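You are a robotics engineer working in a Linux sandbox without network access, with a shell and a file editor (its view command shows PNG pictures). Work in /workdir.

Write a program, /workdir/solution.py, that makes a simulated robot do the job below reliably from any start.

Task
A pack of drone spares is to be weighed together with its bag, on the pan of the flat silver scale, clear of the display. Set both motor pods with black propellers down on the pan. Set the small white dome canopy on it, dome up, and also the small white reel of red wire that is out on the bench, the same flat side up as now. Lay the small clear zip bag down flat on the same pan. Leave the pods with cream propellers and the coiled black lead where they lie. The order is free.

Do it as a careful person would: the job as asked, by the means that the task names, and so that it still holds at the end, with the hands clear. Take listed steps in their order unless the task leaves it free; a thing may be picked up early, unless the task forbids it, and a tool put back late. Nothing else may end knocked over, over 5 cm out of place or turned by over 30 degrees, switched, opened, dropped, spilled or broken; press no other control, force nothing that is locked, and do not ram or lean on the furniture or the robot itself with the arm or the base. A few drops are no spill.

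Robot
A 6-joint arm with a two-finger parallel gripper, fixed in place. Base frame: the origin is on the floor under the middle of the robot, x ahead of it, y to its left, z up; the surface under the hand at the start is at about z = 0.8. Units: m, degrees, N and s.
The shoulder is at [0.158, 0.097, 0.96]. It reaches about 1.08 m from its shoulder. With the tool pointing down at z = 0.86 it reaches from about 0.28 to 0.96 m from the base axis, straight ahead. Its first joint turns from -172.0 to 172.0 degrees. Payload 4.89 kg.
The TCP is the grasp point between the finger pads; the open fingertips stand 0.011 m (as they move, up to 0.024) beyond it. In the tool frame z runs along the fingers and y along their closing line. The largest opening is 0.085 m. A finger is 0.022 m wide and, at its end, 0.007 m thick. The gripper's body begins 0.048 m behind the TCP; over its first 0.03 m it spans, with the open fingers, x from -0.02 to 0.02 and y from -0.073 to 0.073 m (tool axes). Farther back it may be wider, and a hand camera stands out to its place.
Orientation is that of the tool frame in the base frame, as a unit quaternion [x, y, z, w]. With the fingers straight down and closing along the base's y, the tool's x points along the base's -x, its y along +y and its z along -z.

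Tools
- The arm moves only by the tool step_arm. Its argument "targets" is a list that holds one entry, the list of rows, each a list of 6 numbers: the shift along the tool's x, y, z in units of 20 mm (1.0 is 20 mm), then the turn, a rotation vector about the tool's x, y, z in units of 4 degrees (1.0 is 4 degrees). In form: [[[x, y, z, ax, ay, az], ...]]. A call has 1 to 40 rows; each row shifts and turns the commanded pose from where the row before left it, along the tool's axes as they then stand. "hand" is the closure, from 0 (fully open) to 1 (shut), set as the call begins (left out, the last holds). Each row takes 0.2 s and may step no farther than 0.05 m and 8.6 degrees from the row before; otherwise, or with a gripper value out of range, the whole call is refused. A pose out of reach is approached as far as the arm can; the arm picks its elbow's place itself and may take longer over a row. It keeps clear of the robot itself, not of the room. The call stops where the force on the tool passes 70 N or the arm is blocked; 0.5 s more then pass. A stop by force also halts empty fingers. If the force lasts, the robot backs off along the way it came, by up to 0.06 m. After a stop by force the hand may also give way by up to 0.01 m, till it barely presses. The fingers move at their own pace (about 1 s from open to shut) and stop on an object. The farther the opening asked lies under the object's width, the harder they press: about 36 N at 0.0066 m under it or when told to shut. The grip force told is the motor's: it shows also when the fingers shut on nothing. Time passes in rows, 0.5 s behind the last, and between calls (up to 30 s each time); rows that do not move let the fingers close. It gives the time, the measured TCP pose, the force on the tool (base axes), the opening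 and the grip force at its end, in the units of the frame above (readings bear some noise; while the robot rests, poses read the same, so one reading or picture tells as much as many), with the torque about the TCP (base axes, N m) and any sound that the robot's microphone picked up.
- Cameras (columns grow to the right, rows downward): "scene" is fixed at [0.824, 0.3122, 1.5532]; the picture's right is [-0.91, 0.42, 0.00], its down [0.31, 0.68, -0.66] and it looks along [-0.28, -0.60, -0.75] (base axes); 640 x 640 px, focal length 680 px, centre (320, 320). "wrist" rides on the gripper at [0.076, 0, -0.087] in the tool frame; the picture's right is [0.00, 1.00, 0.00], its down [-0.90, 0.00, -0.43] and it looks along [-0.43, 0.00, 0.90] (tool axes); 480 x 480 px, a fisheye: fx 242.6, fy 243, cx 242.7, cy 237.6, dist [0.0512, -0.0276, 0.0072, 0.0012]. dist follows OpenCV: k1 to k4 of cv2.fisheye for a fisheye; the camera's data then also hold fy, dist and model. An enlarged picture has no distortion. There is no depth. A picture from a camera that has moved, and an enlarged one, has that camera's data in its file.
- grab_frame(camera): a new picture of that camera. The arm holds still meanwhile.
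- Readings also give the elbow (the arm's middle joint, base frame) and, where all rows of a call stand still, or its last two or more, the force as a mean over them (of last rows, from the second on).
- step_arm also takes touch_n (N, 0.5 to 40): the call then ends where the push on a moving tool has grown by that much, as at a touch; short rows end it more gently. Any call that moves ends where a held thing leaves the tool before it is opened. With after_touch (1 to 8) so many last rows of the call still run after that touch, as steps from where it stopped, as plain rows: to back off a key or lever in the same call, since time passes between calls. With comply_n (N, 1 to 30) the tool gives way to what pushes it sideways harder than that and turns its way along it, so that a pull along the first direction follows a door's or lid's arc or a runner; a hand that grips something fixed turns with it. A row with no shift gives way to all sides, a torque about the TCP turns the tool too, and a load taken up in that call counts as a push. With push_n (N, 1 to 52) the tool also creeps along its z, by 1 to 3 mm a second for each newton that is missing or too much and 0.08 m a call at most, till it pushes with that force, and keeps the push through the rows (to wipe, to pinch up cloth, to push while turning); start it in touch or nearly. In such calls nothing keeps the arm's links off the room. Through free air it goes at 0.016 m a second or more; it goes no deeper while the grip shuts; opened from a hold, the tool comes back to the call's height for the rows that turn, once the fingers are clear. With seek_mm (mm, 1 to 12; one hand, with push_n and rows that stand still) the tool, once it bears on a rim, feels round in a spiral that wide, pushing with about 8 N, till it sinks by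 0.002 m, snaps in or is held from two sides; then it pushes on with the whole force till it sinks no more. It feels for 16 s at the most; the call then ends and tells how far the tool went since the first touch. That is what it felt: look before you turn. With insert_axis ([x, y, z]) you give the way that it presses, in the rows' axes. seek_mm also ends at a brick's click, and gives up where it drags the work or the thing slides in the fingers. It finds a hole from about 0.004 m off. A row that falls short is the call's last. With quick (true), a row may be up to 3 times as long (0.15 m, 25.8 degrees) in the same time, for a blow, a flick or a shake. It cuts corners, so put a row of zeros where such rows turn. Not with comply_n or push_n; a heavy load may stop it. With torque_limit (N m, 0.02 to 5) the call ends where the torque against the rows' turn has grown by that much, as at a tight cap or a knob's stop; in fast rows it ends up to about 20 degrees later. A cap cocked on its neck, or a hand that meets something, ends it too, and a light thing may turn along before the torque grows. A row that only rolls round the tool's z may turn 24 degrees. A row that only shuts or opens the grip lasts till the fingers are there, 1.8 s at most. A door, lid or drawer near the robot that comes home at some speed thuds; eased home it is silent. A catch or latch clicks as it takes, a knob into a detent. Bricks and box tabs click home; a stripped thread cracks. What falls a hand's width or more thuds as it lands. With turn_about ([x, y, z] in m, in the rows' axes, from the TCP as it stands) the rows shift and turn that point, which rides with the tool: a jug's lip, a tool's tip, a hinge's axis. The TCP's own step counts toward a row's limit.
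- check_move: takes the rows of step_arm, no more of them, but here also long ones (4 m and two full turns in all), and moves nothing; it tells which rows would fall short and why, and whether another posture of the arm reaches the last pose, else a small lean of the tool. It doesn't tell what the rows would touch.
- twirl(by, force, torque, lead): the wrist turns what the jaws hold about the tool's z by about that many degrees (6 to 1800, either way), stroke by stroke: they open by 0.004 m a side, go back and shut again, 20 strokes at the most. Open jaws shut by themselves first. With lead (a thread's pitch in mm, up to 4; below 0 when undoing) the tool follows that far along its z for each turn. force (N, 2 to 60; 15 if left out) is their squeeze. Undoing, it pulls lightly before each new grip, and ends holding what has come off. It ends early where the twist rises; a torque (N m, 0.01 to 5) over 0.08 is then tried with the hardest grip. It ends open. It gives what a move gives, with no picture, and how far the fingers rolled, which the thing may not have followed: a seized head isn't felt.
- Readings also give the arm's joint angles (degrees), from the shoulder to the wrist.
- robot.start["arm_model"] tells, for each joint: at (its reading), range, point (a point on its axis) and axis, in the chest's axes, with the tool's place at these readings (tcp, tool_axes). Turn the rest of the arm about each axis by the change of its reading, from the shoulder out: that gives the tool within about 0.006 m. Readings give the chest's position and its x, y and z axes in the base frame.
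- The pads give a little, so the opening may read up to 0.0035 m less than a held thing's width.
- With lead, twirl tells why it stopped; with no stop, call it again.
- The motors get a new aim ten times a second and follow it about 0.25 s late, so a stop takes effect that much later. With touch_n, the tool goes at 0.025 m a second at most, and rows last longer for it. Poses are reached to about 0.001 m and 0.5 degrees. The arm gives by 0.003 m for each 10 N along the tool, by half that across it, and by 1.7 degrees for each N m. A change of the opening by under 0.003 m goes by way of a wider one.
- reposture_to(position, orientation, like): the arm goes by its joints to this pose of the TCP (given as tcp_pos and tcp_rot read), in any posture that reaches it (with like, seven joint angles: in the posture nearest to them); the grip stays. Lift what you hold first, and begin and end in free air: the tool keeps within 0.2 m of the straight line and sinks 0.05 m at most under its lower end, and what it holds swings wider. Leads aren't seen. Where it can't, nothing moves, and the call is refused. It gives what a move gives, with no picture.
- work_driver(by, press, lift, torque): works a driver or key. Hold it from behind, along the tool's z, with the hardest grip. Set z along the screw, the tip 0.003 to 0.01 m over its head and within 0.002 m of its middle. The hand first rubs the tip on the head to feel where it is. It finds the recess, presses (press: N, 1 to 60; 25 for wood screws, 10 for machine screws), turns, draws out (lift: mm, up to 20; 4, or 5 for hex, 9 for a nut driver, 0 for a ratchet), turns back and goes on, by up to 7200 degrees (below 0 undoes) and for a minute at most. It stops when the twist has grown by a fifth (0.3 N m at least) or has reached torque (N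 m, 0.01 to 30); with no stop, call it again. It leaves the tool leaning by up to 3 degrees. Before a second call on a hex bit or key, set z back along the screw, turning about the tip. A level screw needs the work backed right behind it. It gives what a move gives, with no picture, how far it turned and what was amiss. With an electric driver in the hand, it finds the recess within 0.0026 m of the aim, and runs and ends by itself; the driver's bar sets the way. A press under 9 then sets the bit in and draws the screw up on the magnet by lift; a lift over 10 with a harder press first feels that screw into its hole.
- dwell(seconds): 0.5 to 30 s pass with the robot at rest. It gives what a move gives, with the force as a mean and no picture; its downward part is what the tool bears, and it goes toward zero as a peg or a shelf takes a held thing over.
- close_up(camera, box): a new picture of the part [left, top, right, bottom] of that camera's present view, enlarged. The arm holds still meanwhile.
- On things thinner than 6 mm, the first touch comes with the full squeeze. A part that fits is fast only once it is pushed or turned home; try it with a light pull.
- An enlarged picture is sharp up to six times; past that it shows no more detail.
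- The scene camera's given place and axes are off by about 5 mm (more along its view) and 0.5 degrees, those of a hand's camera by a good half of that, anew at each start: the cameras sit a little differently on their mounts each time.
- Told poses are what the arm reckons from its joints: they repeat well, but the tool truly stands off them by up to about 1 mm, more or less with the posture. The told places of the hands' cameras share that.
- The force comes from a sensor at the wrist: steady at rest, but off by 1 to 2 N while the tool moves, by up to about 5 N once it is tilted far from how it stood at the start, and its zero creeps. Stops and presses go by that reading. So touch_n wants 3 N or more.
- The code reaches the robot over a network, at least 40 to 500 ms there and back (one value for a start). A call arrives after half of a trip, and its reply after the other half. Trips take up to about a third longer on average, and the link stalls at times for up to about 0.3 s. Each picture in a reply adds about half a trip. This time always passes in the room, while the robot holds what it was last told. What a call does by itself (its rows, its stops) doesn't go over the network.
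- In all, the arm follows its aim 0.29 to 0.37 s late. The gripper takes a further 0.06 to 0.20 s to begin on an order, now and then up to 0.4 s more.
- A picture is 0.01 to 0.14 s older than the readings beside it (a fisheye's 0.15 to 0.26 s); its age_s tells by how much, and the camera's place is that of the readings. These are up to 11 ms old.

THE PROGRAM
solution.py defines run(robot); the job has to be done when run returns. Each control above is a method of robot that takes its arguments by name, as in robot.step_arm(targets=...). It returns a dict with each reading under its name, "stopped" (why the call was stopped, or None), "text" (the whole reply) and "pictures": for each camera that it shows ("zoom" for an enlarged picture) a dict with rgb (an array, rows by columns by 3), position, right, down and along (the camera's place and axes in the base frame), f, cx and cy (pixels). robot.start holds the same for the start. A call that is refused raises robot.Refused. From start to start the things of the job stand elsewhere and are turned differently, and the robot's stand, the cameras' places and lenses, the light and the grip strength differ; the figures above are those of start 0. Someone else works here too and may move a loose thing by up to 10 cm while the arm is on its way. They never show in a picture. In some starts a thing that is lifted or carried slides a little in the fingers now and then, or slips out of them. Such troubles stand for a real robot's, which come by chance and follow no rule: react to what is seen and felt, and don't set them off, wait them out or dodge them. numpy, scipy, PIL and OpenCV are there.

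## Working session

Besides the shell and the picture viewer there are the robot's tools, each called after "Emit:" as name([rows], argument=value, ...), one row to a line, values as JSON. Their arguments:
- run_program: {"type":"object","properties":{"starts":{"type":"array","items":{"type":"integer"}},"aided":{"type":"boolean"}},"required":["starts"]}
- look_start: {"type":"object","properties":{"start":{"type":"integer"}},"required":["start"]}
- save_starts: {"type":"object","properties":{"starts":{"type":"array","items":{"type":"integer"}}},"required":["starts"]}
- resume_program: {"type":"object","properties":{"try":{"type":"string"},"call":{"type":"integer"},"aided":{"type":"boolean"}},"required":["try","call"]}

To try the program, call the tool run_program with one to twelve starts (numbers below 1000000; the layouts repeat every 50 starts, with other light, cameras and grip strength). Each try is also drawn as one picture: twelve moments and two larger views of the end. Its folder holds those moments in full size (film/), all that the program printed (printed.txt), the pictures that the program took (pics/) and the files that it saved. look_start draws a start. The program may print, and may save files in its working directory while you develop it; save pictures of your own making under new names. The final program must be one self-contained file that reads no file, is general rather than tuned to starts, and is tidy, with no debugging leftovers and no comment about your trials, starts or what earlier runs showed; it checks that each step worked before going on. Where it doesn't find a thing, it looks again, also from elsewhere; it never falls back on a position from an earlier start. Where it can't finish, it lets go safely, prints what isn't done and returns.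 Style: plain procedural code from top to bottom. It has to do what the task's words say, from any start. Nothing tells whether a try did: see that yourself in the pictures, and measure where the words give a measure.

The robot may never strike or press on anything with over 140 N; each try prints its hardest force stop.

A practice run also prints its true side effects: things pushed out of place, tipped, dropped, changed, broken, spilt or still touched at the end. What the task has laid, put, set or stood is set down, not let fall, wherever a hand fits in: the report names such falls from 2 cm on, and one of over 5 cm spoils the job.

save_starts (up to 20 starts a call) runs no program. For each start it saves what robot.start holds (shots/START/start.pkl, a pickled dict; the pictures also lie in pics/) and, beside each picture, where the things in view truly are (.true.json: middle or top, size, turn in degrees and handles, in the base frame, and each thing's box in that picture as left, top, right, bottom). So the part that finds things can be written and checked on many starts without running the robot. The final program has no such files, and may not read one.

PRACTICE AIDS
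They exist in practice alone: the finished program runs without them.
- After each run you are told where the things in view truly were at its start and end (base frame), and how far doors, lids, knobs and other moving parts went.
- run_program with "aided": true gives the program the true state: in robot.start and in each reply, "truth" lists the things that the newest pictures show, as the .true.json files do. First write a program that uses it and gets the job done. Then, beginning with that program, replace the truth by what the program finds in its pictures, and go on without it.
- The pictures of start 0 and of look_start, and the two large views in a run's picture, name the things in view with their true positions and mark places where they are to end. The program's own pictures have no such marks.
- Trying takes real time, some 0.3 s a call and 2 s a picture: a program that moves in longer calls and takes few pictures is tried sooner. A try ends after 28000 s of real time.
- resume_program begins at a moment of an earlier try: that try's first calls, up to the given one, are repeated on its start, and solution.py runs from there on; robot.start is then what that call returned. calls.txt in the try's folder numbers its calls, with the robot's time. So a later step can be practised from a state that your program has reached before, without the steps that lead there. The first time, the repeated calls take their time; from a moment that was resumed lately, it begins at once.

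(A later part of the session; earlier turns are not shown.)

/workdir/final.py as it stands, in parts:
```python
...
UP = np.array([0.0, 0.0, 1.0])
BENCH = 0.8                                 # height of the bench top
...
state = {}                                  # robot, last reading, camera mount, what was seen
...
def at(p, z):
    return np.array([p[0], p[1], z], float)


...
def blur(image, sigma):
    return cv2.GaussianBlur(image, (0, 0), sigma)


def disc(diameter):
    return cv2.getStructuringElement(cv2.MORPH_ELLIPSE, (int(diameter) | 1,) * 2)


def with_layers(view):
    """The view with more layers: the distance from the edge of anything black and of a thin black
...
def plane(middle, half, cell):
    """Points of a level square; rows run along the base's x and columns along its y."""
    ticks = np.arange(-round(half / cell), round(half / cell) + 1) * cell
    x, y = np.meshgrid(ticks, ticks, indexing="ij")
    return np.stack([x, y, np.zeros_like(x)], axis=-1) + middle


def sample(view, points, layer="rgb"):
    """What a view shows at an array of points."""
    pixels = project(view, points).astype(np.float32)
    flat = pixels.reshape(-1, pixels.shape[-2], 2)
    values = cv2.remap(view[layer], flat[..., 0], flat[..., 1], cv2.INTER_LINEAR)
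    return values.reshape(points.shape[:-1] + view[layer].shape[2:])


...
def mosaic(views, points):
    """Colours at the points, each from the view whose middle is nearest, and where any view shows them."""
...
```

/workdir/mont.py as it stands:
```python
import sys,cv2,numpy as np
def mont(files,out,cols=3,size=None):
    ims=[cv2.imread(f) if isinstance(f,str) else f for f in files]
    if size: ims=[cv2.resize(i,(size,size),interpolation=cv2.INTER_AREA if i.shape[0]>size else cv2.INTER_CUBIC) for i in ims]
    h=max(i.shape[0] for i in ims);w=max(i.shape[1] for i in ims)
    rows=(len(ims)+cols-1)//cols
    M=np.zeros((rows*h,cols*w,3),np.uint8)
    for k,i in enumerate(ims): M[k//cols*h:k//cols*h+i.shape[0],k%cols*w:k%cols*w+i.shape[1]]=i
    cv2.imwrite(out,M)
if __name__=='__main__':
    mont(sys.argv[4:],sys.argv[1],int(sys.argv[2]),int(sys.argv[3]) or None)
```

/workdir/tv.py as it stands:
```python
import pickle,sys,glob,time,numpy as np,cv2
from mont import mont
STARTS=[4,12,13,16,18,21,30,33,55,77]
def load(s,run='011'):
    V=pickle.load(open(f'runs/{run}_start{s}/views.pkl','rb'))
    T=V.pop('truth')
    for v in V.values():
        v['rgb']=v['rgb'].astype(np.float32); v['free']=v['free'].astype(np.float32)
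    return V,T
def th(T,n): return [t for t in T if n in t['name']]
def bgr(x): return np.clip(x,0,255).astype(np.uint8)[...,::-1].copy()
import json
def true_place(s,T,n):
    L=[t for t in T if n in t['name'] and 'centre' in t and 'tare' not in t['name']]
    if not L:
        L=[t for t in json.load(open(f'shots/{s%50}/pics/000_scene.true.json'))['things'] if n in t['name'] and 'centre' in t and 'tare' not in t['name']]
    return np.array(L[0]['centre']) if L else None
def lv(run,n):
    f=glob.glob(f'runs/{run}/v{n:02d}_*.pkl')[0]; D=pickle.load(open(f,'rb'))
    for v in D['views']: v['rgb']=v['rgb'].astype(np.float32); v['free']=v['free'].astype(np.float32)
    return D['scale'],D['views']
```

Emit:
run_program(starts=[4,18,30,16], aided=true)

```text
start 4: the program ran to its end; ended at 101 s after 68 calls; force stops 0; side effects: none; picture: runs/016_start4/film.png
truly, at the start (base frame, m): black anticlockwise motor pod middle [0.942, -0.076, 0.818], turned 178.0 degrees; bench scale pan top [0.678, -0.25, 0.818], turned -90.0 degrees; black anticlockwise motor pod middle [0.889, -0.034, 0.821], turned 87.0 degrees; drone canopy middle [1.02, -0.04, 0.809], turned 95.0 degrees; wire reel middle [0.681, -0.388, 0.811], turned -163.0 degrees; zip bag middle [0.666, -0.067, 0.804], its own corners [[0.622, -0.033, 0.805], [0.616, -0.091, 0.806], [0.71, -0.1, 0.804], [0.715, -0.042, 0.805]], 100% lying open; bench scale tare button middle [0.574, -0.305, 0.819], slid to -0.0 (shut 0.0, open 0.002); bench scale middle [0.66, -0.25, 0.809], turned -90.0 degrees
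truly, at the end (base frame, m): black anticlockwise motor pod middle [0.942, -0.076, 0.818], turned 178.0 degrees; bench scale pan top [0.678, -0.25, 0.818], turned -90.0 degrees; black anticlockwise motor pod middle [0.889, -0.034, 0.821], turned 87.0 degrees; drone canopy middle [1.02, -0.04, 0.809], turned 95.0 degrees; wire reel middle [0.681, -0.388, 0.811], turned -163.0 degrees; zip bag middle [0.666, -0.067, 0.804], its own corners [[0.622, -0.033, 0.805], [0.616, -0.091, 0.806], [0.71, -0.1, 0.804], [0.715, -0.042, 0.805]], 100% lying open; bench scale tare button middle [0.574, -0.305, 0.819], slid to -0.0 (shut 0.0, open 0.002); bench scale middle [0.66, -0.25, 0.809], turned -90.0 degrees; throttle dial middle [0.9, -0.42, 0.852], turned to 0.0 degrees (shut 0.0, open 120.0); arm card middle [0.831, -0.225, 0.801], turned -88.0 degrees; flight cell middle [0.818, -0.546, 0.804], turned -7.0 degrees; thrust stand middle [0.93, -0.38, 0.846], turned -90.0 degrees; thrust stand switch middle [0.966, -0.332, 0.841], turned to 0.0 degrees (shut 0.0, open 24.0); flight cell middle [0.81, -0.602, 0.804], turned 6.0 degrees; charger mode slider middle [0.902, -0.566, 0.838], slid to 0.0 (shut 0.0, open 0.032); micro plug middle [0.778, -0.094, 0.802], turned -93.0 degrees
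truly, parts that move: bench scale tare button slides from 0 (shut) to 2 (open) mm: -0 at the start, -0 to -0 on the way, -0 at the end; guide cover turns from 0 (shut) to 178 (open) degrees: -0 at the start, -0 to -0 on the way, -0 at the end; propeller turns from 0 (shut) to 360 (open) degrees: 0 at the start, 0 to 0 on the way, 0 at the end; propeller turns from 0 (shut) to 360 (open) degrees: 0 at the start, 0 to 0 on the way, 0 at the end; propeller turns from 0 (shut) to 360 (open) degrees: 1.3 at the start, 1.3 to 1.3 on the way, 1.3 at the end; throttle dial turns from 0 (shut) to 120 (open) degrees: 0 at the start, 0 to 0 on the way, 0 at the end; charger mode slider slides from 0 (shut) to 32 (open) mm: 0 at the start, 0 to 0 on the way, 0 at the end; charger start key slides from 0 (shut) to 2 (open) mm: -0 at the start, -0 to -0 on the way, -0 at the end
wire reel v03
canopy v05

start 18: the program ran to its end; ended at 87 s after 68 calls; force stops 0; side effects: none; picture: runs/016_start18/film.png
truly, at the start (base frame, m): black anticlockwise motor pod middle [0.842, -0.076, 0.818], turned 178.0 degrees; bench scale pan top [0.578, -0.25, 0.818], turned -90.0 degrees; black anticlockwise motor pod middle [0.789, -0.034, 0.821], turned 87.0 degrees; drone canopy middle [0.918, -0.122, 0.809], turned 86.0 degrees; wire reel middle [0.585, -0.476, 0.811], turned -32.0 degrees; zip bag middle [0.567, -0.066, 0.804], its own corners [[0.522, -0.033, 0.805], [0.516, -0.091, 0.806], [0.61, -0.1, 0.804], [0.615, -0.042, 0.805]], 100% lying open; bench scale tare button middle [0.474, -0.305, 0.819], slid to -0.0 (shut 0.0, open 0.002); bench scale middle [0.56, -0.25, 0.809], turned -90.0 degrees
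truly, at the end (base frame, m): black anticlockwise motor pod middle [0.842, -0.076, 0.818], turned 178.0 degrees; bench scale pan top [0.578, -0.25, 0.818], turned -90.0 degrees; black anticlockwise motor pod middle [0.789, -0.034, 0.821], turned 87.0 degrees; drone canopy middle [0.918, -0.122, 0.809], turned 86.0 degrees; wire reel middle [0.585, -0.476, 0.811], turned -32.0 degrees; zip bag middle [0.567, -0.066, 0.804], its own corners [[0.522, -0.033, 0.805], [0.516, -0.091, 0.806], [0.61, -0.1, 0.804], [0.615, -0.042, 0.805]], 100% lying open; bench scale middle [0.56, -0.25, 0.809], turned -90.0 degrees; micro plug middle [0.678, -0.094, 0.802], turned -93.0 degrees; charging lead middle [0.707, -0.08, 0.801]; USB plug middle [0.718, -0.076, 0.803], turned -124.0 degrees; arm card middle [0.732, -0.224, 0.801], turned -88.0 degrees; white clockwise motor pod middle [0.778, -0.098, 0.816], turned -63.0 degrees; bench scale tare button middle [0.474, -0.305, 0.819], slid to -0.0 (shut 0.0, open 0.002); propeller middle [0.786, -0.077, 0.821], turned to 0.0 degrees (shut 0.0, open 360.0); arm card middle [0.697, 0.034, 0.804], turned 177.0 degrees; propeller middle [0.801, -0.016, 0.806], turned to 1.3 degrees (shut 0.0, open 360.0)
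truly, parts that move: bench scale tare button slides from 0 (shut) to 2 (open) mm: -0 at the start, -0 to -0 on the way, -0 at the end; guide cover turns from 0 (shut) to 178 (open) degrees: -0 at the start, -0 to -0 on the way, -0 at the end; propeller turns from 0 (shut) to 360 (open) degrees: 0 at the start, 0 to 0 on the way, 0 at the end; propeller turns from 0 (shut) to 360 (open) degrees: 1.3 at the start, 1.3 to 1.3 on the way, 1.3 at the end; propeller turns from 0 (shut) to 360 (open) degrees: 0 at the start, 0 to 0 on the way, 0 at the end; throttle dial turns from 0 (shut) to 120 (open) degrees: 0 at the start, 0 to 0 on the way, 0 at the end; charger mode slider slides from 0 (shut) to 32 (open) mm: 0 at the start, 0 to 0 on the way, 0 at the end; charger start key slides from 0 (shut) to 2 (open) mm: -0 at the start, -0 to -0 on the way, -0 at the end
wire reel v03
canopy v05

start 30: the program ran to its end; ended at 120 s after 68 calls; force stops 0; side effects: none; picture: runs/016_start30/film.png
truly, at the start (base frame, m): black anticlockwise motor pod middle [0.942, -0.126, 0.818], turned 178.0 degrees; bench scale pan top [0.678, -0.3, 0.818], turned -90.0 degrees; black anticlockwise motor pod middle [0.889, -0.084, 0.821], turned 87.0 degrees; drone canopy middle [0.744, -0.158, 0.809], turned -162.0 degrees; wire reel middle [0.646, -0.633, 0.811], turned 11.0 degrees; zip bag middle [0.666, -0.117, 0.804], its own corners [[0.622, -0.083, 0.805], [0.616, -0.141, 0.806], [0.71, -0.15, 0.804], [0.715, -0.092, 0.805]], 100% lying open; bench scale tare button middle [0.574, -0.355, 0.819], slid to -0.0 (shut 0.0, open 0.002); bench scale middle [0.66, -0.3, 0.809], turned -90.0 degrees; arm card middle [0.831, -0.275, 0.801],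 turned -88.0 degrees; charging lead middle [0.807, -0.13, 0.801]; USB plug middle [0.818, -0.126, 0.803], turned -124.0 degrees; white clockwise motor pod middle [0.878, -0.148, 0.816], turned -63.0 degrees
truly, at the end (base frame, m): black anticlockwise motor pod middle [0.942, -0.126, 0.818], turned 178.0 degrees; bench scale pan top [0.678, -0.3, 0.818], turned -90.0 degrees; black anticlockwise motor pod middle [0.889, -0.084, 0.821], turned 87.0 degrees; drone canopy middle [0.744, -0.158, 0.809], turned -162.0 degrees; wire reel middle [0.646, -0.633, 0.811], turned 11.0 degrees; zip bag middle [0.666, -0.117, 0.804], its own corners [[0.622, -0.083, 0.805], [0.616, -0.141, 0.806], [0.71, -0.15, 0.804], [0.715, -0.092, 0.805]], 100% lying open; bench scale middle [0.66, -0.3, 0.809], turned -90.0 degrees; bench scale tare button middle [0.574, -0.355, 0.819], slid to -0.0 (shut 0.0, open 0.002); throttle dial middle [0.9, -0.47, 0.852], turned to 0.0 degrees (shut 0.0, open 120.0); arm card middle [0.831, -0.275, 0.801], turned -88.0 degrees; flight cell middle [0.818, -0.596, 0.804], turned -7.0 degrees; thrust stand middle [0.93, -0.43, 0.846], turned -90.0 degrees; thrust stand switch middle [0.966, -0.382, 0.841], turned to 0.0 degrees (shut 0.0, open 24.0); flight cell middle [0.81, -0.652, 0.804], turned 6.0 degrees; charger mode slider middle [0.902, -0.616, 0.838], slid to 0.0 (shut 0.0, open 0.032); micro plug middle [0.778, -0.144, 0.802], turned -93.0 degrees
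truly, parts that move: bench scale tare button slides from 0 (shut) to 2 (open) mm: -0 at the start, -0 to -0 on the way, -0 at the end; guide cover turns from 0 (shut) to 178 (open) degrees: -0 at the start, -0 to -0 on the way, -0 at the end; propeller turns from 0 (shut) to 360 (open) degrees: 1.3 at the start, 0 to 1.3 on the way, 0 at the end; propeller turns from 0 (shut) to 360 (open) degrees: 1.3 at the start, 1.3 to 1.3 on the way, 1.3 at the end; propeller turns from 0 (shut) to 360 (open) degrees: 0 at the start, 0 to 0 on the way, 0 at the end; throttle dial turns from 0 (shut) to 120 (open) degrees: 0 at the start, 0 to 0 on the way, 0 at the end; charger mode slider slides from 0 (shut) to 32 (open) mm: 0 at the start, 0 to 0 on the way, 0 at the end; thrust stand switch turns from 0 (shut) to 24 (open) degrees: 0 at the start, 0 to 0 on the way, 0 at the end
wire reel v03
canopy v05

start 16: the program ran to its end; ended at 109 s after 68 calls; force stops 0; side effects: none; picture: runs/016_start16/film.png
truly, at the start (base frame, m): black anticlockwise motor pod middle [0.942, -0.076, 0.818], turned 178.0 degrees; bench scale pan top [0.678, -0.25, 0.818], turned -90.0 degrees; black anticlockwise motor pod middle [0.889, -0.034, 0.821], turned 87.0 degrees; drone canopy middle [0.918, -0.139, 0.809], turned -90.0 degrees; wire reel middle [0.547, -0.42, 0.811], turned 37.0 degrees; zip bag middle [0.666, -0.067, 0.804], its own corners [[0.622, -0.033, 0.805], [0.616, -0.091, 0.806], [0.71, -0.1, 0.804], [0.715, -0.042, 0.805]], 100% lying open; bench scale tare button middle [0.574, -0.305, 0.819], slid to -0.0 (shut 0.0, open 0.002); bench scale middle [0.66, -0.25, 0.809], turned -90.0 degrees
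truly, at the end (base frame, m): black anticlockwise motor pod middle [0.942, -0.076, 0.818], turned 178.0 degrees; bench scale pan top [0.678, -0.25, 0.818], turned -90.0 degrees; black anticlockwise motor pod middle [0.889, -0.034, 0.821], turned 87.0 degrees; drone canopy middle [0.918, -0.139, 0.809], turned -90.0 degrees; wire reel middle [0.547, -0.42, 0.811], turned 37.0 degrees; zip bag middle [0.666, -0.067, 0.804], its own corners [[0.622, -0.033, 0.805], [0.616, -0.091, 0.806], [0.71, -0.1, 0.804], [0.715, -0.042, 0.805]], 100% lying open; bench scale middle [0.66, -0.25, 0.809], turned -90.0 degrees; micro plug middle [0.778, -0.094, 0.802], turned -93.0 degrees; charging lead middle [0.807, -0.08, 0.801]; USB plug middle [0.818, -0.076, 0.803], turned -124.0 degrees; arm card middle [0.831, -0.225, 0.801], turned -88.0 degrees; bench scale tare button middle [0.574, -0.305, 0.819], slid to -0.0 (shut 0.0, open 0.002); white clockwise motor pod middle [0.878, -0.098, 0.816], turned -63.0 degrees; propeller middle [0.886, -0.077, 0.821], turned to 0.0 degrees (shut 0.0, open 360.0); arm card middle [0.797, 0.034, 0.804], turned 177.0 degrees; propeller middle [0.901, -0.016, 0.806], turned to 1.3 degrees (shut 0.0, open 360.0)
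truly, parts that move: bench scale tare button slides from 0 (shut) to 2 (open) mm: -0 at the start, -0 to -0 on the way, -0 at the end; guide cover turns from 0 (shut) to 178 (open) degrees: -0 at the start, -0 to -0 on the way, -0 at the end; propeller turns from 0 (shut) to 360 (open) degrees: 0 at the start, 0 to 0 on the way, 0 at the end; propeller turns from 0 (shut) to 360 (open) degrees: 0 at the start, 0 to 0 on the way, 0 at the end; propeller turns from 0 (shut) to 360 (open) degrees: 1.3 at the start, 1.3 to 1.3 on the way, 1.3 at the end; throttle dial turns from 0 (shut) to 120 (open) degrees: 0 at the start, 0 to 0 on the way, 0 at the end; thrust stand switch turns from 0 (shut) to 24 (open) degrees: 0 at the start, 0 to 0 on the way, 0 at the end; charger mode slider slides from 0 (shut) to 32 (open) mm: 0 at the start, 0 to 0 on the way, 0 at the end
wire reel v03
canopy v05
```

```bash
cd /workdir && cat > t16.py <<'E'
from tv import *
from final import *
import sys
share=float(sys.argv[1])
def height_map(views, points):
    heights = np.zeros(points.shape[:2])
    for z in np.arange(0.002, 0.09, 0.002):
        seen = [sample(view, points + z * UP, "free") > 0.99 for view in views]
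        edgy = sum(sample(view, points + z * UP, "edges") * part for view, part in zip(views, seen))
        heights[edgy >= share * np.sum(seen, axis=0)] = z
    return heights
ims=[]
for s in (4,18,30,16):
    sc,V=lv(f'016_start{s}',5); state['scale']=sc; V=[with_layers(v) for v in V]
    mid=(V[3]['middle']+V[-1]['middle'])/2; P=plane(mid,.22,.002); t=time.time(); H=height_map(V,P); print(time.time()-t,len(V))
    c,_=mosaic(V[3:],plane(mid,.22,.001))
    h=cv2.applyColorMap(np.clip(H/.06*255,0,255).astype(np.uint8),cv2.COLORMAP_TURBO)
    ims+=[bgr(c)[::-1,::-1].copy(),cv2.resize(h,(441,441),interpolation=0)[::-1,::-1].copy()]
mont(ims[0::2]+ims[1::2],'v/a.png',4,400)
E
python3 t16.py 0.74
```

```text
2.272256374359131 13
1.6514437198638916 11
1.360558032989502 9
1.9531447887420654 11
```

View /workdir/v/a.png

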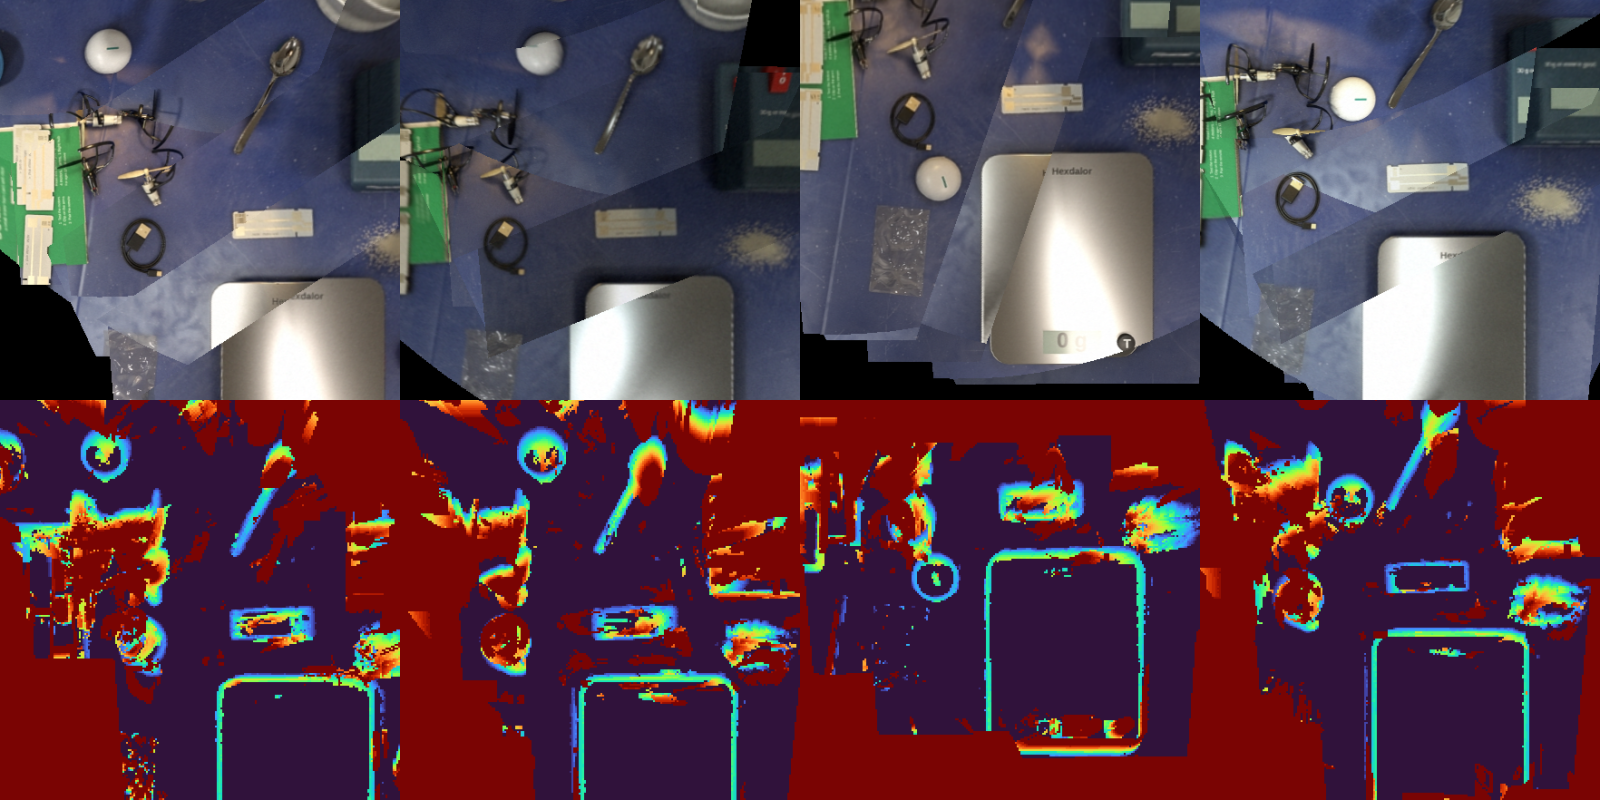

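```bash
cd /workdir && cat > t16.py <<'E'
from tv import *
from final import *
from scipy.ndimage import label
import sys
share=float(sys.argv[1]); flat=float(sys.argv[2])
def height_map(views, points):
    cell=0.002
    seen = np.array([sample(view, points + 0.001 * UP, "free") > 0.99 for view in views])
    edges = np.array([sample(view, points + 0.001 * UP, "edges") > 0.5 for view in views]) & seen
    level = (edges.sum(axis=0) >= flat * seen.sum(axis=0)) & (seen.sum(axis=0) >= 3)
    edges &= cv2.dilate(level.astype(np.uint8), disc(3)) == 0
    layers = np.stack([edges, seen], axis=-1).astype(np.float32)
    heights = np.where(seen.sum(axis=0) < 3, 0.09, 0.0)
    for z in np.arange(0.003, 0.09, 0.002):
        total = 0.0
        for view, layer in zip(views, layers):
            eye = view["position"] - points[0, 0]
            grow = eye[2] / (eye[2] - z)
            warp = np.c_[np.eye(2) * grow, eye[1::-1] / cell * (1 - grow)]
            total = total + cv2.warpAffine(layer, warp, layer.shape[1::-1], flags=cv2.WARP_INVERSE_MAP | cv2.INTER_LINEAR)
        heights[(total[..., 0] >= share * total[..., 1]) & (total[..., 1] > 2.5) & (heights < z)] = z
    return heights
ims=[]
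for n in (5,3):
  for s in (4,18,30,16):
    sc,V=lv(f'016_start{s}',n); state['scale']=sc; V=[with_layers(v) for v in V]
    mid=(V[3]['middle']+V[-1]['middle'])/2; P=plane(mid,.3,.002); t=time.time(); H=height_map(V,P)[40:-40,40:-40]; print(time.time()-t,len(V))
    h=cv2.applyColorMap(np.clip(H/.06*255,0,255).astype(np.uint8),cv2.COLORMAP_TURBO)
    ims+=[cv2.resize(h,(441,441),interpolation=0)[::-1,::-1].copy()]
mont(ims,'v/a.png',4,400)
E
python3 t16.py 0.7 0.7
```

```text
0.7934260368347168 13
0.667252779006958 11
0.5241320133209229 9
0.8961830139160156 11
0.4237039089202881 7
0.63653564453125 9
0.8034253120422363 11
0.5837583541870117 9
```

View /workdir/v/a.png

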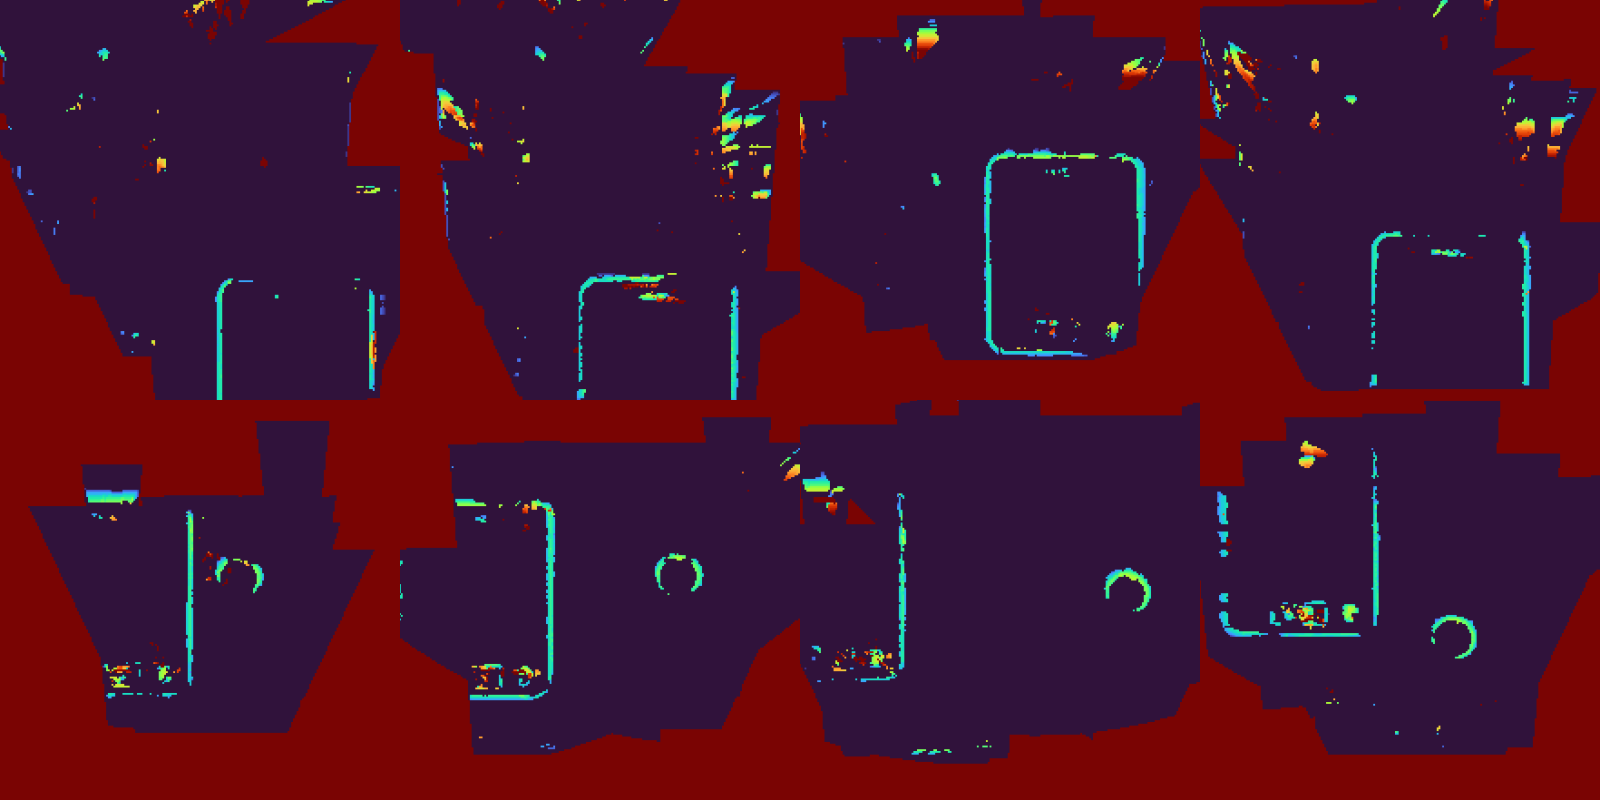

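```bash
cd /workdir && cat > t16.py <<'E'
from tv import *
from final import *
import sys,warnings
share=float(sys.argv[1]); thr=float(sys.argv[2]); rel=float(sys.argv[3])
def height_map(views, middle, half):
    cell=0.0015
    points=plane(at(middle,BENCH+0.001),half,cell)
    seen = np.array([cv2.erode(sample(view, points, "free"), disc(7)) > 0.99 for view in views])
    shades = [np.log(sample(view, points).mean(axis=2) + 15.0) for view in views]
    detail = np.array([blur(shade, 0.6) - blur(shade, 2.5) for shade in shades])
    flat = np.ma.median(np.ma.array(detail, mask=~seen), axis=0).filled(0.0).astype(np.float32)
    allowed = thr + rel * cv2.dilate(np.abs(flat), disc(3))
    layers = [np.dstack([cv2.dilate(np.float32(np.abs(d - flat) > allowed), disc(3)) * part, part]).astype(np.float32) for d, part in zip(detail, seen)]
    heights = np.where(seen.sum(axis=0) < 3, 0.09, 0.0)
    for z in np.arange(0.003, 0.07, 0.002):
        total = 0.0
        for view, layer in zip(views, layers):
            eye = view["position"] - points[0, 0]
            grow = eye[2] / (eye[2] - z)
            warp = np.c_[np.eye(2) * grow, eye[1::-1] / cell * (1 - grow)]
            total = total + cv2.warpAffine(layer, warp, layer.shape[1::-1], flags=cv2.WARP_INVERSE_MAP | cv2.INTER_LINEAR)
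        heights[(total[..., 0] >= share * total[..., 1]) & (total[..., 1] > 2.5) & (heights < z)] = z
    return heights
ims=[]
for n in (5,3):
  for s in (4,18,30,16):
    sc,V=lv(f'016_start{s}',n); state['scale']=sc; V=[with_layers(v) for v in V]
    mid=(V[3]['middle']+V[-1]['middle'])/2; t=time.time(); H=height_map(V,mid,.3)[53:-53,53:-53]; print(time.time()-t,len(V))
    h=cv2.applyColorMap(np.clip(H/.06*255,0,255).astype(np.uint8),cv2.COLORMAP_TURBO)
    ims+=[cv2.resize(h,(441,441),interpolation=0)[::-1,::-1].copy()]
mont(ims,'v/a.png',4,400)
E
python3 t16.py 0.7 0.05 0.5
```

```text
1.145634412765503 13
0.9246928691864014 11
0.7312052249908447 9
0.8471558094024658 11
0.5376925468444824 7
0.6258504390716553 9
0.9221808910369873 11
0.9113836288452148 9
```

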